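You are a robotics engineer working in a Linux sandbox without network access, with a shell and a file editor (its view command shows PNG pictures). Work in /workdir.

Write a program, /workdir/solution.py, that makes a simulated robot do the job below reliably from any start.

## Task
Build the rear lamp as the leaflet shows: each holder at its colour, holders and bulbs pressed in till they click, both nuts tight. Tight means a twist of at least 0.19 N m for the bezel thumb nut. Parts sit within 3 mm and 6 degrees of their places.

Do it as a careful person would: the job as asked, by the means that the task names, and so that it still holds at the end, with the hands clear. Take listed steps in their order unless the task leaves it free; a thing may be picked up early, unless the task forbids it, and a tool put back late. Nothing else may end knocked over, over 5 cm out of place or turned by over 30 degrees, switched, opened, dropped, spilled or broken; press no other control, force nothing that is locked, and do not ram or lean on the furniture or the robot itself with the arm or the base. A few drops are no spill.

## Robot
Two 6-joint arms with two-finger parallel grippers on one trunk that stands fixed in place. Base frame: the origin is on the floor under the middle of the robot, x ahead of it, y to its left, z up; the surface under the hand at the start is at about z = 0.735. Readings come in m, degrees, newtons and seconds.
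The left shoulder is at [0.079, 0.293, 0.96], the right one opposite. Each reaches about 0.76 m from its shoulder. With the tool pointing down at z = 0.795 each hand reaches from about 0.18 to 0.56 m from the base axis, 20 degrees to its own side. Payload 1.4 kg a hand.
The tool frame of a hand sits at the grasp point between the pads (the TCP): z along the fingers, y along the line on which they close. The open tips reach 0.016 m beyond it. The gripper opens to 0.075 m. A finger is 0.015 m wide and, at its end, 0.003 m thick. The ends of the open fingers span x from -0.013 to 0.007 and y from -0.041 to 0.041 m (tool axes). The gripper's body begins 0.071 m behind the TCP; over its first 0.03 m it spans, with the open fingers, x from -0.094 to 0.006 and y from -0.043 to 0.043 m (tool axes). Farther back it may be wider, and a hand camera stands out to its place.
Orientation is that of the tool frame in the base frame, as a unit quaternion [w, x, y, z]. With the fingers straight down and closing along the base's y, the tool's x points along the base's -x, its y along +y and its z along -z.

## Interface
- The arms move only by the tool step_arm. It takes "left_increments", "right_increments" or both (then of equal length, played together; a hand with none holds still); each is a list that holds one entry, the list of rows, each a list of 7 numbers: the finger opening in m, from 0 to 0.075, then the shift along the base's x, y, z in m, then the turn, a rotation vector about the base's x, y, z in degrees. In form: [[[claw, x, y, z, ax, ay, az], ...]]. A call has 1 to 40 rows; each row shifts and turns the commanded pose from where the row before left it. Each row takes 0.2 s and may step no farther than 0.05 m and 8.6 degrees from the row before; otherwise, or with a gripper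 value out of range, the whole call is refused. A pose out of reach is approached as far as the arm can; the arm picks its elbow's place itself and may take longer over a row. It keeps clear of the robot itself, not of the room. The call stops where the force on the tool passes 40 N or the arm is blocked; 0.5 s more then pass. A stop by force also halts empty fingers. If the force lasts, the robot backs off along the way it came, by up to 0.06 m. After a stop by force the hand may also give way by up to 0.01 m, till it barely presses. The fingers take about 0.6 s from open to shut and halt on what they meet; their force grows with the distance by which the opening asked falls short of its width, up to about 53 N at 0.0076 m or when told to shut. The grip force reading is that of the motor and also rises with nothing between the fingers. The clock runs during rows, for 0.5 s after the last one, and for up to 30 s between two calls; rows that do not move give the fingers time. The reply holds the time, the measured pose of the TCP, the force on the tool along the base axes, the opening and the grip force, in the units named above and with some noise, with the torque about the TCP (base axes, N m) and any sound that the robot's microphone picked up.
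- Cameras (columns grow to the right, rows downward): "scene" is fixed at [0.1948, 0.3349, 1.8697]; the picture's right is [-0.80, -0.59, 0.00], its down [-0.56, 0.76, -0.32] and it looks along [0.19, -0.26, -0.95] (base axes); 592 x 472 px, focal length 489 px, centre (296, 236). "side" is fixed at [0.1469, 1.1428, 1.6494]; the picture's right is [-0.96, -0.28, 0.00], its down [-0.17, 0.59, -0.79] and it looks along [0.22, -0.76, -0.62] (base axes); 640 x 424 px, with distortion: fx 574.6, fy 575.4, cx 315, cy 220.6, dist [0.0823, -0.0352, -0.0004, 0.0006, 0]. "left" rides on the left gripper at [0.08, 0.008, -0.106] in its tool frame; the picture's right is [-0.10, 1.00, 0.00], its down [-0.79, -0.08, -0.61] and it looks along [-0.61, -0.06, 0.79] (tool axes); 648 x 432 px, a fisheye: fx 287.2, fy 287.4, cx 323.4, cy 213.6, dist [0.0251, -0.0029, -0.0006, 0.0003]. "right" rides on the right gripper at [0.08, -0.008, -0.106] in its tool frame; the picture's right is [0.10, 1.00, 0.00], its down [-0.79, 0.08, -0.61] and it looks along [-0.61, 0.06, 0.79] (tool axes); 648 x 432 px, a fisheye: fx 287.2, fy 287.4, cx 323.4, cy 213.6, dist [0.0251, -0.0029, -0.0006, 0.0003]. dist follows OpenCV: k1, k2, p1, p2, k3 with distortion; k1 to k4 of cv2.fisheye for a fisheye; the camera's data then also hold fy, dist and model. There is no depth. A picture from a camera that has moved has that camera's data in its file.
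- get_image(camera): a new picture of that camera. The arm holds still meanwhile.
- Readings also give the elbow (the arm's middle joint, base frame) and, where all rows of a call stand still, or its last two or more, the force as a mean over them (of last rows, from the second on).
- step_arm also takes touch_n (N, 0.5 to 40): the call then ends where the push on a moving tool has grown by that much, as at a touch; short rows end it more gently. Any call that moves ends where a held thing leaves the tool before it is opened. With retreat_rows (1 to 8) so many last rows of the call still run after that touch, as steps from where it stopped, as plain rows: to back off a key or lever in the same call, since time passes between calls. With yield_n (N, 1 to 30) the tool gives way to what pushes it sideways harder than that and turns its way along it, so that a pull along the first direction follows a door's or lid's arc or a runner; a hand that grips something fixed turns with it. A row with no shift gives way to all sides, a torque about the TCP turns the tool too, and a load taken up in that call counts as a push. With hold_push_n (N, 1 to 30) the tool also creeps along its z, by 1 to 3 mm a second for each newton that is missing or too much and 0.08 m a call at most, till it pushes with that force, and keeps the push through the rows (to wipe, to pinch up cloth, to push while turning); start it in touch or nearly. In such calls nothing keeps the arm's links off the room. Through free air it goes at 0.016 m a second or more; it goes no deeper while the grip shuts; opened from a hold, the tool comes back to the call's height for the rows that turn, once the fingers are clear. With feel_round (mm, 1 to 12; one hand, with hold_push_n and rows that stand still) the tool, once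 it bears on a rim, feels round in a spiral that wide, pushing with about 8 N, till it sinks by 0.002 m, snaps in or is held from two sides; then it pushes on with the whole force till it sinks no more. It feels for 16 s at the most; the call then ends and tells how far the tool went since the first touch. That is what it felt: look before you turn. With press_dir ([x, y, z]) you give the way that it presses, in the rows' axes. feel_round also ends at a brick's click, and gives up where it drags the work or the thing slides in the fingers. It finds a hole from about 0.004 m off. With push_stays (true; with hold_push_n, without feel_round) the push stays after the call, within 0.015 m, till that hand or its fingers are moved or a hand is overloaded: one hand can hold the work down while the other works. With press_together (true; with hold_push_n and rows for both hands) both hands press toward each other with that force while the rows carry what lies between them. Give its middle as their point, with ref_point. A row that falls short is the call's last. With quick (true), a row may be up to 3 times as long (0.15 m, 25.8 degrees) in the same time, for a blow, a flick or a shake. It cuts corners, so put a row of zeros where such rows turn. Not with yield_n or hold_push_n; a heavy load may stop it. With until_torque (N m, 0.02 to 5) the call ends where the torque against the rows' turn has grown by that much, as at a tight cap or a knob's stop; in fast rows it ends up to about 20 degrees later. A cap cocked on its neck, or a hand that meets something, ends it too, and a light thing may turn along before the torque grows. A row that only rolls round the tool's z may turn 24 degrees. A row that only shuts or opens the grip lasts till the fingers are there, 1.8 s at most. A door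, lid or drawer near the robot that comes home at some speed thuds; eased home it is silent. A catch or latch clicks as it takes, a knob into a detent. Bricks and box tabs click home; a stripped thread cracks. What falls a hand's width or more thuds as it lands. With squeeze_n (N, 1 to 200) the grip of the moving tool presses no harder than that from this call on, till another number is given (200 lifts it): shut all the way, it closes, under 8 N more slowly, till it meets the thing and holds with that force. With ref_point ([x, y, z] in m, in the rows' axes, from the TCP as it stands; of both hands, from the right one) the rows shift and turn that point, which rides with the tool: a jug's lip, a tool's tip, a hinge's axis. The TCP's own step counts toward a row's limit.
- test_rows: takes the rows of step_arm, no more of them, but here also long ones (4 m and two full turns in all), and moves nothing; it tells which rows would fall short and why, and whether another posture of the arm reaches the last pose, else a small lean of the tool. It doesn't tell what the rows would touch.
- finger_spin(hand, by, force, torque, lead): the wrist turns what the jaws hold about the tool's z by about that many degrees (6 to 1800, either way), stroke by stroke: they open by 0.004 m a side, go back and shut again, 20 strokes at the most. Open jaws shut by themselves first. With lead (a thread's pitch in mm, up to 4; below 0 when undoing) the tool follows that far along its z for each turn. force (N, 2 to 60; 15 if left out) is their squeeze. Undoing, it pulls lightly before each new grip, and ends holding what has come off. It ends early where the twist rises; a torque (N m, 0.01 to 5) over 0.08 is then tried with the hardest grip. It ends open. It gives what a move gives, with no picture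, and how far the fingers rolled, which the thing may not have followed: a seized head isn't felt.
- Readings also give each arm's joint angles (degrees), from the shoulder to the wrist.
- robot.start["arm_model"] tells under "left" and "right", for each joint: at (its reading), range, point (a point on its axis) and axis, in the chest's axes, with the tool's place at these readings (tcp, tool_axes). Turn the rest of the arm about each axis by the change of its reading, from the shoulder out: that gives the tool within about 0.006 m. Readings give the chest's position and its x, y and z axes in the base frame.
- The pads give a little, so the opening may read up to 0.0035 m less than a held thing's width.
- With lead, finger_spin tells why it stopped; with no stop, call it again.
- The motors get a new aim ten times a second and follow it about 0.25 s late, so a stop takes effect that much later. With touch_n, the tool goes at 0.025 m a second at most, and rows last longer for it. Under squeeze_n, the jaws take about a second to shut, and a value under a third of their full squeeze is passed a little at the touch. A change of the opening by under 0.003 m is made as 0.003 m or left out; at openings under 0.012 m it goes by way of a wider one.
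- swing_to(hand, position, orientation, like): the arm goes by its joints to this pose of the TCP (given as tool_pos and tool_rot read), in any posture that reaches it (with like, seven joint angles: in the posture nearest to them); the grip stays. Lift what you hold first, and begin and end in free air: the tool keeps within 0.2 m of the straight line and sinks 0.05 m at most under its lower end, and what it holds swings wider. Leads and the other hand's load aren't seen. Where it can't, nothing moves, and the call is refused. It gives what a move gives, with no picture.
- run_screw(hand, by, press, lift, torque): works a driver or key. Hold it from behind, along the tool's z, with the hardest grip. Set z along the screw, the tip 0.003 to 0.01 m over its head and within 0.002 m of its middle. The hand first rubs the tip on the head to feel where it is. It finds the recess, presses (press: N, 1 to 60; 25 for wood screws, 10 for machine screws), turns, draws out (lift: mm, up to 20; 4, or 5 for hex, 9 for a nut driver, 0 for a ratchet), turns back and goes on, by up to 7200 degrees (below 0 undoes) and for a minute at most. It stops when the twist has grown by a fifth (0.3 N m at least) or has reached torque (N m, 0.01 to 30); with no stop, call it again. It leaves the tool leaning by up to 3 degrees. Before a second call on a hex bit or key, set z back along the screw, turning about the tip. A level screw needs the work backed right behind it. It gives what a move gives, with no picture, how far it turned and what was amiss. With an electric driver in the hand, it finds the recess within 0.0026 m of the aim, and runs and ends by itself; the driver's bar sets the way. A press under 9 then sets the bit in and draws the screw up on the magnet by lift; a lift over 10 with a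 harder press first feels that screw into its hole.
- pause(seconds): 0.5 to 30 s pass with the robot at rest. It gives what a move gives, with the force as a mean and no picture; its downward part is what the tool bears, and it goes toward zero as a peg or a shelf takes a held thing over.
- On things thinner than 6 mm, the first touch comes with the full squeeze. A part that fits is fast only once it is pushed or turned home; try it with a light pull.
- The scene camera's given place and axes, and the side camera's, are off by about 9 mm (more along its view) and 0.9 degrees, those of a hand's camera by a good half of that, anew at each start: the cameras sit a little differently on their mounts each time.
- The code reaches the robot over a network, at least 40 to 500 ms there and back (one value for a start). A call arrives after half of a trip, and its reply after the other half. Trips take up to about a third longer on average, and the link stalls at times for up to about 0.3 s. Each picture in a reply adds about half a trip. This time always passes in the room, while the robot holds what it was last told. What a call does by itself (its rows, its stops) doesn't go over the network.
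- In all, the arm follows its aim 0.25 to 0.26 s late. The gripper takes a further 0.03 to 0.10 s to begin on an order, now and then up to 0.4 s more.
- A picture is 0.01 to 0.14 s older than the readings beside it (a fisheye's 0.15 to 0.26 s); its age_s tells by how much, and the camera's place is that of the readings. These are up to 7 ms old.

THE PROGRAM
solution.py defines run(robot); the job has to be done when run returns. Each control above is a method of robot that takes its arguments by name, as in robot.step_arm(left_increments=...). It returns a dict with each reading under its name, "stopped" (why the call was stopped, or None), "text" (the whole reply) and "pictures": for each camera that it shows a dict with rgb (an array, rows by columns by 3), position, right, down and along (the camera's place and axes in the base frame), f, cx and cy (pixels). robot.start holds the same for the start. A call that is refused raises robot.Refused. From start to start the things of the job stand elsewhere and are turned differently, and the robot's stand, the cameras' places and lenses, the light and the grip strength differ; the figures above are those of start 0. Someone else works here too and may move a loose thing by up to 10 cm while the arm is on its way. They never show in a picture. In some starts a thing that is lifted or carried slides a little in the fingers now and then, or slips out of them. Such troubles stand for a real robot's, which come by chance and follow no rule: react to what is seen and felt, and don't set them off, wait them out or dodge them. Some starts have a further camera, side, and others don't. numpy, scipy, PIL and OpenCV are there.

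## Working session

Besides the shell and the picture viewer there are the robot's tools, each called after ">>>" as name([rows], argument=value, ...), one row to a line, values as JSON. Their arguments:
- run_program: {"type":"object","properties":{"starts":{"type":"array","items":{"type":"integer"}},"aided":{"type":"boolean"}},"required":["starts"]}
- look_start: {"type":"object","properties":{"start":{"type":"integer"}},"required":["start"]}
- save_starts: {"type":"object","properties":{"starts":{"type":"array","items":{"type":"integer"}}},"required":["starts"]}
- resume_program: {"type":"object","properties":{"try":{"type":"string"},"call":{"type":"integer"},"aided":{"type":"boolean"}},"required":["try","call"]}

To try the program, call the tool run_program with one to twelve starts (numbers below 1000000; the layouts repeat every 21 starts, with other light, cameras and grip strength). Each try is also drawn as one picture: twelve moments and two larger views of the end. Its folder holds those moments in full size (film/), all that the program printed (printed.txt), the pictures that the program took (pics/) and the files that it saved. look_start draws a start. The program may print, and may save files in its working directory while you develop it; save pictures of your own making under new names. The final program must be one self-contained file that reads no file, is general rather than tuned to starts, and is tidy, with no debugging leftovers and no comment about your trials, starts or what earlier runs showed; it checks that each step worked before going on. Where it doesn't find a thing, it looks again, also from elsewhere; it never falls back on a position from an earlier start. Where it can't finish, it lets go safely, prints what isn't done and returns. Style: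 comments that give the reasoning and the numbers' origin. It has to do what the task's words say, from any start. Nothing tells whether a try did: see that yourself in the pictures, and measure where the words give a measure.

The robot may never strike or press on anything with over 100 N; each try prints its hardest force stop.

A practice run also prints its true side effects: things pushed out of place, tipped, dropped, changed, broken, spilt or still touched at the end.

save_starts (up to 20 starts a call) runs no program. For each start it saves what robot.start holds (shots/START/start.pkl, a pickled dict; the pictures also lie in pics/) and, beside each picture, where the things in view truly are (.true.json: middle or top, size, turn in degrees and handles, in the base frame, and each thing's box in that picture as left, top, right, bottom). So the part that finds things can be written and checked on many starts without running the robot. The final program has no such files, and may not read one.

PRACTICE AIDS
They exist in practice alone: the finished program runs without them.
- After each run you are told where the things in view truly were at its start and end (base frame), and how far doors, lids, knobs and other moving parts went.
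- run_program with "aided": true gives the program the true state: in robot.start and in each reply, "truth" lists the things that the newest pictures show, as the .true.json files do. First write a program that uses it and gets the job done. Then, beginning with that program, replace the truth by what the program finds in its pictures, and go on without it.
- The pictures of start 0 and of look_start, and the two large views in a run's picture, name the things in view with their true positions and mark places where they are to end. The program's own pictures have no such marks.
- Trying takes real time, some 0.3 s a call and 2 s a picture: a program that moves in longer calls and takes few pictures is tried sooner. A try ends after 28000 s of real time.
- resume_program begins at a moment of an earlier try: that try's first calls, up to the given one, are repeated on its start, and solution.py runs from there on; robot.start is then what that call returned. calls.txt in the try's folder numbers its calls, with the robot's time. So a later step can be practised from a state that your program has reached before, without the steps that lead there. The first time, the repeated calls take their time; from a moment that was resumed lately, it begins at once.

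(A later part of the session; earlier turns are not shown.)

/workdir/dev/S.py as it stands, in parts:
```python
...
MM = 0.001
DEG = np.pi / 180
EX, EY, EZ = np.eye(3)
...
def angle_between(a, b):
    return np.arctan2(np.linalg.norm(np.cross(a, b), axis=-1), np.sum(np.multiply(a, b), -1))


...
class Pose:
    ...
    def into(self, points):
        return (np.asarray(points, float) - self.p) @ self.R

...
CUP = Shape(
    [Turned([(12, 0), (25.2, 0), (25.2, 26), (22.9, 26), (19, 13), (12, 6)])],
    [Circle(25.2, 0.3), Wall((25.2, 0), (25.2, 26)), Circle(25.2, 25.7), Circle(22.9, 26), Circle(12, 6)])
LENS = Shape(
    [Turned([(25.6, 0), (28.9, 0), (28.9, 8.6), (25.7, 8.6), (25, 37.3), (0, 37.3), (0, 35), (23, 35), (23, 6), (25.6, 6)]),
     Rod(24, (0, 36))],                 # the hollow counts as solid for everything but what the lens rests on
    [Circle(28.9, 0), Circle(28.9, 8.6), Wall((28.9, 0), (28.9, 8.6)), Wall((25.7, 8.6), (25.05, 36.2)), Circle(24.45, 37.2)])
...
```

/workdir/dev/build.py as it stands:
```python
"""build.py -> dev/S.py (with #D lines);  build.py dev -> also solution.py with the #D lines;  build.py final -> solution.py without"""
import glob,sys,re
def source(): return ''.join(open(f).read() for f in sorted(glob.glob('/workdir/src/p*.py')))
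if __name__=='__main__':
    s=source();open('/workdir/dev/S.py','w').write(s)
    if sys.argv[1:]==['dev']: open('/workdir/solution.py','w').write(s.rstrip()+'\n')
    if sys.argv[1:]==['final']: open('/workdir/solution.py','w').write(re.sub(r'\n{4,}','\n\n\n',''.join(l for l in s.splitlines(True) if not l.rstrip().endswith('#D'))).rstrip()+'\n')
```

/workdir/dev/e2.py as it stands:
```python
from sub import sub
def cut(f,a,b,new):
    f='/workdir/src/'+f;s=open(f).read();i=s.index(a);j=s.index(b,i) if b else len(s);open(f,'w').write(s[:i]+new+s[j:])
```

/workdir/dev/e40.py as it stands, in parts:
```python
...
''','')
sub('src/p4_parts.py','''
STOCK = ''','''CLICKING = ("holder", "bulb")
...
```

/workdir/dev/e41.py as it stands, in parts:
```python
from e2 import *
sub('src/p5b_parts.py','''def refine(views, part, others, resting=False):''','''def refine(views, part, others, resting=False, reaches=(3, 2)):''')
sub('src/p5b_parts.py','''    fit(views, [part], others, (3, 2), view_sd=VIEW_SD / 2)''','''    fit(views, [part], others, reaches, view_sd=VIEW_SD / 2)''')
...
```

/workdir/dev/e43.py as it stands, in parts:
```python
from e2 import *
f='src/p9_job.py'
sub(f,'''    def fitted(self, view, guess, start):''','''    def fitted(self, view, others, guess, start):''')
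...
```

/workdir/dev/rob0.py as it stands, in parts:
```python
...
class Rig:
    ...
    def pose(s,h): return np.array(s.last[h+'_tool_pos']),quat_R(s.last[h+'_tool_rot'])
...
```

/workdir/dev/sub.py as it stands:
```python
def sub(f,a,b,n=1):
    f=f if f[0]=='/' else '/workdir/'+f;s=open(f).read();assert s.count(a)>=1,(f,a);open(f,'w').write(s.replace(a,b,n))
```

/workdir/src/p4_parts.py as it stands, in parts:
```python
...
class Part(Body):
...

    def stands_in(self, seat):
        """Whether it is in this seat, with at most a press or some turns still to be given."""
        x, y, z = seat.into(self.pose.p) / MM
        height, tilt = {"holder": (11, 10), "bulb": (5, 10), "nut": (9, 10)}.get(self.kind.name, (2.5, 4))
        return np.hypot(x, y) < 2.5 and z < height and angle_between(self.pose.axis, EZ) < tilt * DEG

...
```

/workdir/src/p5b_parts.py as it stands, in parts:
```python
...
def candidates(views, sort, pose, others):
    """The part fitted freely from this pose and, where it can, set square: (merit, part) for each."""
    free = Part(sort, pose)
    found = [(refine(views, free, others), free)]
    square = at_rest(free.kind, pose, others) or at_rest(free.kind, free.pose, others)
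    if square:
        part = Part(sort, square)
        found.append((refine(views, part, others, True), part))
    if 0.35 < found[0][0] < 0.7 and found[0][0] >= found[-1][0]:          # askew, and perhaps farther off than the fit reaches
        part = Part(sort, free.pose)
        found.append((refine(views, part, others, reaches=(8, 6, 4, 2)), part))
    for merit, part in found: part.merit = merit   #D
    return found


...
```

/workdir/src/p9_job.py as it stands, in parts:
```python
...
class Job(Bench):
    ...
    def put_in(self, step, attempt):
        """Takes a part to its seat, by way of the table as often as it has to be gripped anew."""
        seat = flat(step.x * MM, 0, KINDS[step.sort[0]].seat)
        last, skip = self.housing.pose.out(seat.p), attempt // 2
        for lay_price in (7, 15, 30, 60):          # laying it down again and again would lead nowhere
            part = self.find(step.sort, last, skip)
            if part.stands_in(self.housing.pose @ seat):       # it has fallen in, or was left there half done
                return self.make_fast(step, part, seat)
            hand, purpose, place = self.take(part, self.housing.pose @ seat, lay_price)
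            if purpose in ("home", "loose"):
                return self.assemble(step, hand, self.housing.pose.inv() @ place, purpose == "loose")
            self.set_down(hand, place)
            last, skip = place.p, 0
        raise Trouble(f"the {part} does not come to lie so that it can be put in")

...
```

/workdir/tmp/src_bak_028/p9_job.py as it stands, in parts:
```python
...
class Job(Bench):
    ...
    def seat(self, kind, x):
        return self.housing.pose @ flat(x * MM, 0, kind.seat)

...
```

```bash
cd /workdir/dev && cat > e45.py <<'EOF'
from e2 import *
sub('src/p4_parts.py','''    def stands_in(self, seat):
        """Whether it is in this seat, with at most a press or some turns still to be given."""
        x, y, z = seat.into(self.pose.p) / MM
        height, tilt = {"holder": (11, 10), "bulb": (5, 10), "nut": (9, 10)}.get(self.kind.name, (2.5, 4))
        return np.hypot(x, y) < 2.5 and z < height and angle_between(self.pose.axis, EZ) < tilt * DEG''','''    def stands_in(self, seat, squarely):
        """Whether it is in this seat, with at most a press or some turns still to be given."""
        x, y, z = seat.into(self.pose.p) / MM
        height, tilt = {"holder": (11, 10), "bulb": (5, 10), "nut": (9, 10)}.get(self.kind.name, (2.5, 4))
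        return np.hypot(x, y) < 2.5 and z < height and angle_between(self.pose.axis, EZ) < (4 if squarely else tilt) * DEG''')
sub('src/p9_job.py','''            if part.stands_in(self.housing.pose @ seat):       # it has fallen in, or was left there half done''','''            if part.stands_in(self.housing.pose @ seat, squarely=attempt > 1):       # it has fallen in, or was left half done''')
EOF
python3 e45.py; ls ../runs/034_start214 ../runs; ls /workdir
```

```text
../runs:
004_start0
005_start0
005_start13
006_start13
007_start0
008_start0
009_start0
010_start106
010_start107
010_start108
010_start109
010_start110
010_start111
010_start112
010_start113
010_start114
010_start115
010_start116
011_start117
011_start118
011_start119
011_start120
011_start121
011_start122
011_start123
011_start124
011_start125
011_start126
012_start111
013_start0
014_start0
015_start0
016_start0
017_start0
018_start0
019_start0
020_start0
021_start0
022_start0
023_start1
024_start0
025_start0
026_start0
027_start1
028_start1
029_start1
029_start2
030_start202
030_start209
030_start211
030_start212
031_start202
032_start202
033_start211
034_start213
034_start214
034_start215
034_start216
034_start217
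034_start218
034_start219
034_start220

../runs/034_start214:
calls.txt
ck
dbg
film
film.png
joints.txt
out.txt
pics
printed.txt
solution.py
stock
dev
pics
runs
shots
solution.py
src
start0
tmp
```

```bash
cd /workdir; sleep 560; cat tmp/o1.txt tmp/o2.txt | cut -c1-260
```

```text
106 18 aml 0.92/0.25 rel 0.92/0.24 cll 0.92/0.37H grc 0.86/0.29H orh 0.88/0.30H reh 0.92/0.33H blh 0.89/0.36H whh 1.01/0.50H brn 0.72/0.27 amb 0.76/0.33H clb 0.78/0.35 []
108 18 aml 0.86/0.30 rel 0.92/0.23H cll 0.89/0.35H grc 0.88/0.30H orh 0.86/0.31H reh 0.91/0.36H blh 0.95/0.39H whh 0.98/0.52H brn 0.77/0.29 amb 0.71/0.29H clb 0.55/0.43H []
110 18 aml 0.92/0.28H rel 0.77/-0.07H cll 0.85/0.35H grc 0.87/0.30H orh 0.86/0.35H reh 0.83/0.35H blh 0.90/0.42H whh 0.97/0.49H brn 0.84/0.24 amb 0.78/0.33H clb 0.76/0.49H []
112 18 aml 0.86/0.26H rel 0.80/0.10 cll 0.82/0.32H grc 0.80/0.45 orh 0.82/0.29H reh 0.80/0.67 blh 0.95/0.38H whh 0.97/0.57 brn 0.84/0.28 amb 0.78/0.32H clb 0.78/0.50H []
114 18 aml 0.96/0.28H rel 0.98/-0.04H cll 0.95/0.08H grc 0.79/0.30H orh 0.98/0.38H reh 0.98/0.34H blh 0.91/0.40H whh 0.96/0.44H brn 0.78/0.24 amb 0.75/0.33H clb 0.66/0.27H []
116 18 aml 0.92/0.26H rel 0.92/0.05 cll 0.81/0.09H grc 0.82/0.30 orh 0.86/0.33H reh 0.88/0.33H blh 0.83/0.42H whh 1.00/0.48H brn 0.91/0.26 amb 0.76/0.30H clb 0.74/0.49H []
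118 18 aml 0.90/0.30 rel 0.83/0.23H cll 0.95/0.31H grc 0.81/0.50 orh 0.89/0.35H reh 0.93/0.38H blh 0.86/0.45H whh 1.00/0.50H brn 0.87/0.27 amb 0.76/0.30H clb 0.69/0.43 []
120 18 aml 0.95/0.29 rel 0.82/-0.00H cll 0.91/0.32H grc 0.73/0.28H orh 0.87/0.34H reh 0.90/0.36H blh 1.05/0.39H whh 1.00/0.46H brn 0.76/0.31 amb 0.61/0.34H clb 0.79/0.53H []
122 18 aml 0.94/0.26 rel 0.95/-0.05H cll 0.86/0.04H grc 0.84/0.27H orh 1.00/0.33H reh 0.94/0.35H blh 0.89/0.42H whh 1.01/0.46H brn 0.88/0.22 amb 0.76/0.30H clb 0.68/0.44H []
107 18 aml 0.92/0.26H rel 0.92/0.22H cll 0.95/0.29H grc 0.79/0.27H orh 0.83/0.33H reh 0.97/0.34H blh 0.90/0.36H whh 0.99/0.43H brn 0.81/0.27 amb 0.78/0.28H clb 0.80/0.41H []
109 18 aml 0.92/0.29H rel 0.97/0.20 cll 0.93/0.08H grc 0.82/0.50 orh 0.99/0.34H reh 0.92/0.36H blh 0.92/0.41H whh 1.00/0.51H brn 0.82/0.26 amb 0.75/0.26H clb 0.67/0.56 []
111 18 aml 0.93/0.25H rel 0.95/0.25 cll 0.86/-0.00H grc 0.85/0.30H orh 0.80/0.32H reh 0.89/0.35H blh 0.88/0.36H whh 0.99/0.44H brn 0.71/0.23H amb 0.70/0.29H clb 0.61/0.47H []
113 18 aml 0.81/0.18 rel 0.71/0.26H cll 0.86/0.26H grc 0.85/0.45 orh 0.90/0.25 reh 1.01/0.31H blh 0.92/0.31H whh 0.94/0.39H brn 0.85/0.19 amb 0.78/0.27H clb 0.68/0.47 []
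115 18 aml 0.96/0.24 rel 0.96/-0.07H cll 0.90/0.37H grc 0.70/0.27H orh 0.81/0.34H reh 0.84/0.35H blh 1.03/0.41H whh 1.01/0.47H brn 0.65/0.30 amb 0.74/0.34H clb 0.68/0.43H []
117 18 aml 0.95/0.23 rel 0.96/-0.04H cll 0.91/0.35H grc 0.82/0.38H orh 0.95/0.35H reh 0.88/0.38H blh 0.84/0.39H whh 1.01/0.48H brn 0.87/0.23 amb 0.74/0.28H clb 0.64/0.43H []
119 18 aml 0.89/0.27H rel 0.85/-0.03H cll 0.81/0.36H grc 0.85/0.34H orh 0.89/0.31H reh 0.95/0.32H blh 0.83/0.35H whh 0.90/0.42H brn 0.62/0.32 amb 0.71/0.32H clb 0.58/0.46H []
121 18 aml 0.92/0.26H rel 0.86/0.22 cll 0.84/0.29H grc 0.85/0.26H orh 0.85/0.25H reh 0.78/0.29H blh 0.73/0.37H whh 0.95/0.39H brn 0.72/0.24 amb 0.73/0.31H clb 0.58/0.52H []
123 18 aml 0.87/0.22 rel 0.87/0.04 cll 0.94/0.38H grc 0.87/0.32H orh 0.74/0.35H reh 0.90/0.37H blh 0.90/0.38H whh 1.01/0.50H brn 0.82/0.25 amb 0.72/0.32H clb 0.85/0.52H []
```

```bash
cd /workdir/dev && cat > e46.py <<'EOF'
from e2 import *
sub('src/p5b_parts.py','''    if 0.35 < found[0][0] < 0.7 and found[0][0] >= found[-1][0]:          # askew, and perhaps farther off than the fit reaches''',
'''    if free.shape in (CUP, LENS) and max(0.35, found[-1][0]) <= found[0][0] < 0.7:       # askew, its wide rim may be out of the fit's reach''')
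EOF
python3 e46.py; python3 build.py dev; pkill -f x4.py; rm -f ../tmp/short ../tmp/resume ../tmp/exp.py; df -h /workdir | tail -1; free -m; du -sh ../runs
```

```text
/dev/vda        252G  9.4G   72G  12% /
               total        used        free      shared  buff/cache   available
Mem:            3984         360        2925          13         958        3624
Swap:              0           0           0
7.3G	../runs
```

>>> run_program(starts=[221,222,224,225,226,227,228,229], aided=true)

```text
start 221: the program ran to its end; ended at 2768 s after 1495 calls; force stops 0; side effects: none; picture: runs/035_start221/film.png
truly, at the start (base frame, m): rear lamp housing middle [0.509, 0.056, 0.771], turned -95.0 degrees; reflector cup middle [0.46, 0.54, 0.755], turned 29.0 degrees; amber lens middle [0.601, 0.451, 0.763], turned -179.0 degrees; reflector cup middle [0.513, 0.449, 0.757], turned -179.0 degrees; red lens middle [0.74, 0.376, 0.754], turned 21.0 degrees; reflector cup middle [0.515, 0.373, 0.757], turned -179.0 degrees; red lens middle [0.606, 0.578, 0.76], turned -167.0 degrees; reflector cup middle [0.497, 0.302, 0.757], turned -2.0 degrees; clear lens middle [0.619, 0.317, 0.763], turned -6.0 degrees; lamp bezel middle [0.62, 0.065, 0.761], turned -90.0 degrees; orange bulb holder middle [0.435, -0.176, 0.746], turned -172.0 degrees; amber flasher bulb middle [0.535, -0.262, 0.768], turned 0.0 degrees; red bulb holder middle [0.423, -0.358, 0.746], turned -133.0 degrees; clear signal bulb middle [0.568, -0.481, 0.745], turned -77.0 degrees; blue bulb holder middle [0.463, -0.482, 0.747], turned 51.0 degrees; clear signal bulb middle [0.483, -0.338, 0.768], turned 134.0 degrees
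truly, at the end (base frame, m): rear lamp housing middle [0.307, -0.002, 0.771], turned -90.0 degrees; reflector cup middle [0.307, -0.104, 0.768], turned -140.0 degrees; amber lens middle [0.308, 0.099, 0.794], turned 89.0 degrees; reflector cup middle [0.307, -0.036, 0.768], turned -58.0 degrees; red lens middle [0.308, 0.032, 0.794], turned -54.0 degrees; reflector cup middle [0.308, 0.031, 0.768], turned 91.0 degrees; red lens middle [0.307, -0.036, 0.794], turned 87.0 degrees; reflector cup middle [0.308, 0.1, 0.768], turned 129.0 degrees; clear lens middle [0.307, -0.104, 0.794], turned -95.0 degrees; lamp bezel middle [0.307, -0.002, 0.786], turned 89.0 degrees; orange bulb holder middle [0.308, 0.1, 0.76], turned -166.0 degrees; amber flasher bulb middle [0.308, 0.1, 0.784], turned 146.0 degrees; red bulb holder middle [0.307, 0.032, 0.76], turned -151.0 degrees; clear signal bulb middle [0.307, -0.104, 0.784], turned 27.0 degrees; blue bulb holder middle [0.307, -0.036, 0.76], turned -59.0 degrees; clear signal bulb middle [0.307, -0.036, 0.784], turned -104.0 degrees
The lamp is built.

start 222: the program ran to its end; ended at 2766 s after 1463 calls; force stops 0; side effects: none; picture: runs/035_start222/film.png
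truly, at the start (base frame, m): rear lamp housing middle [0.483, 0.057, 0.771], turned -87.0 degrees; reflector cup middle [0.496, 0.544, 0.757], turned 180.0 degrees; amber lens middle [0.577, 0.445, 0.763], turned -113.0 degrees; reflector cup middle [0.496, 0.468, 0.757], turned 180.0 degrees; red lens middle [0.649, 0.314, 0.759], turned 89.0 degrees; reflector cup middle [0.496, 0.392, 0.757], turned 180.0 degrees; red lens middle [0.623, 0.579, 0.759], turned 128.0 degrees; reflector cup middle [0.57, 0.329, 0.757], turned -98.0 degrees; clear lens middle [0.707, 0.421, 0.754], turned 15.0 degrees; lamp bezel middle [0.62, 0.052, 0.761], turned -90.0 degrees; orange bulb holder middle [0.483, -0.186, 0.76], turned 0.0 degrees; amber flasher bulb middle [0.535, -0.262, 0.768], turned 0.0 degrees; red bulb holder middle [0.434, -0.328, 0.746], turned -178.0 degrees; clear signal bulb middle [0.578, -0.468, 0.749], turned 138.0 degrees; blue bulb holder middle [0.421, -0.419, 0.746], turned -157.0 degrees; clear signal bulb middle [0.511, -0.372, 0.768], turned 110.0 degrees
truly, at the end (base frame, m): rear lamp housing middle [0.306, -0.004, 0.771], turned -90.0 degrees; reflector cup middle [0.305, -0.106, 0.768], turned 91.0 degrees; amber lens middle [0.306, 0.098, 0.794], turned 32.0 degrees; reflector cup middle [0.305, -0.038, 0.768], turned 60.0 degrees; red lens middle [0.305, 0.03, 0.794], turned 43.0 degrees; reflector cup middle [0.305, 0.031, 0.768], turned -24.0 degrees; red lens middle [0.305, -0.038, 0.794], turned 37.0 degrees; reflector cup middle [0.306, 0.098, 0.768], turned 169.0 degrees; clear lens middle [0.305, -0.106, 0.794], turned -94.0 degrees; lamp bezel middle [0.305, -0.004, 0.786], turned 90.0 degrees; orange bulb holder middle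 [0.306, 0.098, 0.76], turned -6.0 degrees; amber flasher bulb middle [0.306, 0.098, 0.784], turned 68.0 degrees; red bulb holder middle [0.306, 0.03, 0.76], turned -171.0 degrees; clear signal bulb middle [0.305, -0.106, 0.784], turned 59.0 degrees; clear signal bulb middle [0.305, -0.038, 0.784], turned 148.0 degrees; white bulb holder middle [0.305, -0.106, 0.76], turned 49.0 degrees
The lamp is built.

start 224: the program ran to its end; ended at 2404 s after 1228 calls; force stops 0; side effects: rl holder white on the floor; picture: runs/035_start224/film.png
truly, at the start (base frame, m): rear lamp housing middle [0.45, 0.065, 0.771], turned -90.0 degrees; reflector cup middle [0.457, 0.549, 0.757], turned 58.0 degrees; amber lens middle [0.534, 0.468, 0.763], turned -180.0 degrees; reflector cup middle [0.446, 0.468, 0.757], turned -180.0 degrees; red lens middle [0.597, 0.303, 0.759], turned -15.0 degrees; reflector cup middle [0.41, 0.393, 0.757], turned 32.0 degrees; red lens middle [0.579, 0.585, 0.759], turned -101.0 degrees; reflector cup middle [0.412, 0.308, 0.757], turned -60.0 degrees; clear lens middle [0.693, 0.402, 0.754], turned 73.0 degrees; lamp bezel middle [0.594, 0.049, 0.761], turned -88.0 degrees; orange bulb holder middle [0.433, -0.186, 0.76], turned 0.0 degrees; amber flasher bulb middle [0.528, -0.286, 0.754], turned -95.0 degrees; red bulb holder middle [0.433, -0.338, 0.76], turned 0.0 degrees; clear signal bulb middle [0.553, -0.467, 0.749], turned 148.0 degrees; blue bulb holder middle [0.412, -0.483, 0.746], turned 176.0 degrees; clear signal bulb middle [0.485, -0.338, 0.768], turned 0.0 degrees
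truly, at the end (base frame, m): rear lamp housing middle [0.297, 0.002, 0.771], turned -90.0 degrees; reflector cup middle [0.457, 0.549, 0.757], turned 58.0 degrees; amber lens middle [0.534, 0.468, 0.763], turned -180.0 degrees; reflector cup middle [0.446, 0.468, 0.757], turned -180.0 degrees; red lens middle [0.597, 0.303, 0.759], turned -15.0 degrees; reflector cup middle [0.41, 0.393, 0.757], turned 32.0 degrees; red lens middle [0.579, 0.585, 0.759], turned -101.0 degrees; reflector cup middle [0.412, 0.308, 0.757], turned -60.0 degrees; clear lens middle [0.693, 0.402, 0.754], turned 73.0 degrees; lamp bezel middle [0.594, 0.049, 0.761], turned -88.0 degrees; orange bulb holder middle [0.296, 0.104, 0.76], turned -8.0 degrees; amber flasher bulb middle [0.528, -0.286, 0.755], turned -95.0 degrees; red bulb holder middle [0.296, 0.036, 0.76], turned -9.0 degrees; clear signal bulb middle [0.553, -0.467, 0.749], turned 148.0 degrees; blue bulb holder middle [0.297, -0.032, 0.76], turned 14.0 degrees; clear signal bulb middle [0.484, -0.338, 0.768], turned 0.0 degrees
Stopped, because no white holder is to be found. Not done: white holder, grey cup, grey cup, grey cup, grey cup, amber bulb, clear bulb, clear bulb, clear bulb, amber lens, red lens, red lens, clear lens, grey bezel, brass nut, brass nut, last check

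start 225: the program ran to its end; ended at 2729 s after 1494 calls; force stops 0; side effects: none; picture: runs/035_start225/film.png
truly, at the start (base frame, m): rear lamp housing middle [0.45, 0.015, 0.771], turned -90.0 degrees; reflector cup middle [0.398, 0.527, 0.754], turned 78.0 degrees; amber lens middle [0.534, 0.418, 0.763], turned 180.0 degrees; reflector cup middle [0.479, 0.526, 0.757], turned -83.0 degrees; red lens middle [0.582, 0.246, 0.76], turned -91.0 degrees; reflector cup middle [0.422, 0.339, 0.757], turned -150.0 degrees; red lens middle [0.56, 0.496, 0.763], turned 170.0 degrees; reflector cup middle [0.638, 0.358, 0.748], turned 41.0 degrees; clear lens middle [0.466, 0.244, 0.763], turned 102.0 degrees; lamp bezel middle [0.594, -0.006, 0.761], turned -90.0 degrees; orange bulb holder middle [0.43, -0.186, 0.749], turned 133.0 degrees; amber flasher bulb middle [0.516, -0.3, 0.754], turned -5.0 degrees; red bulb holder middle [0.354, -0.439, 0.747], turned 38.0 degrees; clear signal bulb middle [0.516, -0.473, 0.754], turned 151.0 degrees; blue bulb holder middle [0.433, -0.464, 0.76], turned 0.0 degrees; clear signal bulb middle [0.458, -0.423, 0.768], turned -172.0 degrees
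truly, at the end (base frame, m): rear lamp housing middle [0.296, -0.001, 0.771], turned -90.0 degrees; reflector cup middle [0.295, -0.035, 0.768], turned 140.0 degrees; amber lens middle [0.534, 0.418, 0.763], turned -180.0 degrees; reflector cup middle [0.296, -0.103, 0.768], turned 140.0 degrees; red lens middle [0.582, 0.246, 0.76], turned -91.0 degrees; reflector cup middle [0.296, 0.101, 0.768], turned 125.0 degrees; red lens middle [0.56, 0.496, 0.763], turned 170.0 degrees; reflector cup middle [0.296, 0.033, 0.768], turned -34.0 degrees; clear lens middle [0.466, 0.244, 0.763], turned 102.0 degrees; lamp bezel middle [0.594, -0.006, 0.761], turned -90.0 degrees; orange bulb holder middle [0.296, 0.101, 0.76], turned -167.0 degrees; amber flasher bulb middle [0.343, -0.433, 0.745], turned -53.0 degrees; red bulb holder middle [0.296, 0.033, 0.76], turned 91.0 degrees; clear signal bulb middle [0.516, -0.473, 0.755], turned 151.0 degrees; blue bulb holder middle [0.296, -0.035, 0.76], turned 133.0 degrees; clear signal bulb middle [0.458, -0.423, 0.768], turned -172.0 degrees
Stopped, because no amber bulb is to be found. Not done: amber bulb, clear bulb, clear bulb, clear bulb, amber lens, red lens, red lens, clear lens, grey bezel, brass nut, brass nut, last check

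start 226: the program ran to its end; ended at 7114 s after 3102 calls; force stops 0; side effects: none; picture: runs/035_start226/film.png
truly, at the start (base frame, m): rear lamp housing middle [0.466, 0.013, 0.771], turned -94.0 degrees; reflector cup middle [0.455, 0.496, 0.757], turned -22.0 degrees; amber lens middle [0.584, 0.418, 0.763], turned -180.0 degrees; reflector cup middle [0.496, 0.418, 0.757], turned 180.0 degrees; red lens middle [0.567, 0.244, 0.763], turned 94.0 degrees; reflector cup middle [0.681, 0.328, 0.748], turned 125.0 degrees; red lens middle [0.606, 0.543, 0.76], turned 68.0 degrees; reflector cup middle [0.496, 0.266, 0.757], turned -180.0 degrees; clear lens middle [0.584, 0.342, 0.763], turned -180.0 degrees; lamp bezel middle [0.614, 0.001, 0.761], turned -93.0 degrees; orange bulb holder middle [0.458, -0.208, 0.755], turned -20.0 degrees; amber flasher bulb middle [0.564, -0.344, 0.754], turned 167.0 degrees; red bulb holder middle [0.437, -0.368, 0.747], turned 167.0 degrees; clear signal bulb middle [0.568, -0.482, 0.754], turned 136.0 degrees; blue bulb holder middle [0.442, -0.482, 0.749], turned 154.0 degrees; clear signal bulb middle [0.564, -0.407, 0.754], turned 23.0 degrees
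truly, at the end (base frame, m): rear lamp housing middle [0.3, 0.013, 0.771], turned -94.0 degrees; reflector cup middle [0.293, -0.089, 0.768], turned -7.0 degrees; amber lens middle [0.305, 0.115, 0.794], turned 153.0 degrees; reflector cup middle [0.301, 0.046, 0.768], turned -135.0 degrees; red lens middle [0.301, 0.047, 0.794], turned -139.0 degrees; reflector cup middle [0.297, -0.022, 0.768], turned 15.0 degrees; red lens middle [0.297, -0.022, 0.794], turned -94.0 degrees; clear lens middle [0.293, -0.088, 0.794], turned 67.0 degrees; lamp bezel middle [0.299, 0.013, 0.786], turned -94.0 degrees; orange bulb holder middle [0.306, 0.115, 0.76], turned 7.0 degrees; amber flasher bulb middle [0.306, 0.115, 0.784], turned -146.0 degrees; red bulb holder middle [0.302, 0.047, 0.76], turned -59.0 degrees; clear signal bulb middle [0.293, -0.089, 0.784], turned -100.0 degrees; blue bulb holder middle [0.297, -0.021, 0.76], turned 56.0 degrees; clear signal bulb middle [0.297, -0.021, 0.784], turned 161.0 degrees; white bulb holder middle [0.293, -0.089, 0.76], turned 71.0 degrees
The lamp is built.

start 227: the program ran to its end; ended at 2557 s after 1458 calls; force stops 0; side effects: none; picture: runs/035_start227/film.png
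truly, at the start (base frame, m): rear lamp housing middle [0.47, 0.052, 0.771], turned -84.0 degrees; reflector cup middle [0.496, 0.544, 0.757], turned -180.0 degrees; amber lens middle [0.574, 0.455, 0.763], turned 22.0 degrees; reflector cup middle [0.496, 0.468, 0.757], turned 180.0 degrees; red lens middle [0.617, 0.34, 0.763], turned 12.0 degrees; reflector cup middle [0.461, 0.402, 0.757], turned -90.0 degrees; red lens middle [0.584, 0.544, 0.763], turned 180.0 degrees; reflector cup middle [0.461, 0.293, 0.757], turned -40.0 degrees; clear lens middle [0.725, 0.301, 0.754], turned 82.0 degrees; lamp bezel middle [0.615, 0.054, 0.761], turned -89.0 degrees; orange bulb holder middle [0.483, -0.186, 0.76], turned 0.0 degrees; amber flasher bulb middle [0.574, -0.255, 0.754], turned -166.0 degrees; red bulb holder middle [0.483, -0.338, 0.76], turned 0.0 degrees; clear signal bulb middle [0.504, -0.458, 0.75], turned -5.0 degrees; blue bulb holder middle [0.392, -0.418, 0.747], turned -37.0 degrees; clear signal bulb middle [0.535, -0.338, 0.768], turned 0.0 degrees
truly, at the end (base frame, m): rear lamp housing middle [0.304, -0.006, 0.771], turned -91.0 degrees; reflector cup middle [0.302, -0.108, 0.768], turned -159.0 degrees; amber lens middle [0.574, 0.455, 0.763], turned 22.0 degrees; reflector cup middle [0.304, -0.04, 0.768], turned -55.0 degrees; red lens middle [0.617, 0.34, 0.763], turned 12.0 degrees; reflector cup middle [0.303, 0.027, 0.768], turned 30.0 degrees; red lens middle [0.584, 0.544, 0.763], turned -180.0 degrees; reflector cup middle [0.304, 0.096, 0.768], turned 132.0 degrees; clear lens middle [0.725, 0.301, 0.754], turned 82.0 degrees; lamp bezel middle [0.615, 0.054, 0.761], turned -89.0 degrees; orange bulb holder middle [0.305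, 0.096, 0.76], turned 28.0 degrees; amber flasher bulb middle [0.574, -0.255, 0.755], turned -166.0 degrees; red bulb holder middle [0.304, 0.028, 0.76], turned -28.0 degrees; clear signal bulb middle [0.504, -0.458, 0.75], turned -5.0 degrees; blue bulb holder middle [0.303, -0.04, 0.76], turned -15.0 degrees; clear signal bulb middle [0.535, -0.338, 0.768], turned 0.0 degrees
Stopped, because no amber bulb is to be found. Not done: amber bulb, clear bulb, clear bulb, clear bulb, amber lens, red lens, red lens, clear lens, grey bezel, brass nut, brass nut, last check

start 228: the program ran to its end; ended at 2878 s after 1518 calls; force stops 0; side effects: none; picture: runs/035_start228/film.png
truly, at the start (base frame, m): rear lamp housing middle [0.465, 0.133, 0.771], turned -92.0 degrees; reflector cup middle [0.421, 0.625, 0.757], turned 91.0 degrees; amber lens middle [0.529, 0.523, 0.763], turned -178.0 degrees; reflector cup middle [0.412, 0.517, 0.757], turned -136.0 degrees; red lens middle [0.534, 0.371, 0.763], turned -178.0 degrees; reflector cup middle [0.443, 0.444, 0.757], turned -178.0 degrees; red lens middle [0.549, 0.643, 0.76], turned -52.0 degrees; reflector cup middle [0.446, 0.368, 0.757], turned -178.0 degrees; clear lens middle [0.667, 0.431, 0.754], turned -19.0 degrees; lamp bezel middle [0.584, 0.099, 0.761], turned -88.0 degrees; orange bulb holder middle [0.439, -0.089, 0.749], turned 22.0 degrees; amber flasher bulb middle [0.485, -0.212, 0.768], turned 0.0 degrees; red bulb holder middle [0.378, -0.322, 0.747], turned 138.0 degrees; clear signal bulb middle [0.485, -0.364, 0.768], turned 0.0 degrees; blue bulb holder middle [0.389, -0.384, 0.747], turned -176.0 degrees; clear signal bulb middle [0.485, -0.288, 0.768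], turned 0.0 degrees
truly, at the end (base frame, m): rear lamp housing middle [0.295, 0.001, 0.771], turned -90.0 degrees; reflector cup middle [0.295, -0.101, 0.768], turned -157.0 degrees; amber lens middle [0.293, 0.102, 0.794], turned -20.0 degrees; reflector cup middle [0.295, -0.034, 0.768], turned 104.0 degrees; red lens middle [0.293, 0.034, 0.794], turned 91.0 degrees; reflector cup middle [0.294, 0.034, 0.768], turned -133.0 degrees; red lens middle [0.294, -0.034, 0.794], turned -169.0 degrees; reflector cup middle [0.293, 0.102, 0.768], turned -43.0 degrees; clear lens middle [0.295, -0.101, 0.794], turned -154.0 degrees; lamp bezel middle [0.294, 0.001, 0.786], turned 90.0 degrees; orange bulb holder middle [0.294, 0.103, 0.76], turned 175.0 degrees; amber flasher bulb middle [0.294, 0.103, 0.784], turned -5.0 degrees; red bulb holder middle [0.295, 0.035, 0.76], turned -157.0 degrees; clear signal bulb middle [0.296, -0.101, 0.784], turned 144.0 degrees; blue bulb holder middle [0.295, -0.033, 0.76], turned 75.0 degrees; white bulb holder middle [0.296, -0.101, 0.76], turned 53.0 degrees
The lamp is built.

start 229: the program ran to its end; ended at 2892 s after 1618 calls; force stops 0; side effects: none; picture: runs/035_start229/film.png
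truly, at the start (base frame, m): rear lamp housing middle [0.455, -0.037, 0.771], turned -92.0 degrees; reflector cup middle [0.417, 0.452, 0.757], turned 48.0 degrees; amber lens middle [0.529, 0.369, 0.763], turned 179.0 degrees; reflector cup middle [0.441, 0.371, 0.757], turned 179.0 degrees; red lens middle [0.521, 0.243, 0.763], turned -150.0 degrees; reflector cup middle [0.409, 0.293, 0.757], turned -31.0 degrees; red lens middle [0.511, 0.461, 0.763], turned 65.0 degrees; reflector cup middle [0.437, 0.219, 0.757], turned 179.0 degrees; clear lens middle [0.646, 0.292, 0.754], turned -130.0 degrees; lamp bezel middle [0.577, -0.022, 0.761], turned -84.0 degrees; orange bulb holder middle [0.433, -0.286, 0.76], turned 0.0 degrees; amber flasher bulb middle [0.517, -0.356, 0.754], turned 151.0 degrees; red bulb holder middle [0.375, -0.491, 0.747], turned -132.0 degrees; clear signal bulb middle [0.559, -0.57, 0.745], turned 148.0 degrees; blue bulb holder middle [0.384, -0.575, 0.747], turned -115.0 degrees; clear signal bulb middle [0.485, -0.438, 0.768], turned 0.0 degrees
truly, at the end (base frame, m): rear lamp housing middle [0.305, 0.0, 0.771], turned -90.0 degrees; reflector cup middle [0.304, -0.101, 0.768], turned -92.0 degrees; amber lens middle [0.306, 0.102, 0.794], turned 90.0 degrees; reflector cup middle [0.305, -0.034, 0.768], turned 69.0 degrees; red lens middle [0.306, 0.034, 0.794], turned -178.0 degrees; reflector cup middle [0.306, 0.034, 0.768], turned 74.0 degrees; red lens middle [0.305, -0.034, 0.794], turned -13.0 degrees; reflector cup middle [0.306, 0.102, 0.768], turned -53.0 degrees; clear lens middle [0.304, -0.102, 0.794], turned 116.0 degrees; lamp bezel middle [0.304, -0.001, 0.787], turned 89.0 degrees; orange bulb holder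 middle [0.306, 0.102, 0.76], turned 27.0 degrees; amber flasher bulb middle [0.306, 0.102, 0.784], turned -171.0 degrees; red bulb holder middle [0.305, 0.034, 0.76], turned 73.0 degrees; clear signal bulb middle [0.304, -0.102, 0.784], turned 98.0 degrees; blue bulb holder middle [0.305, -0.034, 0.76], turned 101.0 degrees; clear signal bulb middle [0.305, -0.034, 0.784], turned 36.0 degrees
Stopped, because the fingers cannot get at the brass nut. Not done: brass nut, last check
```

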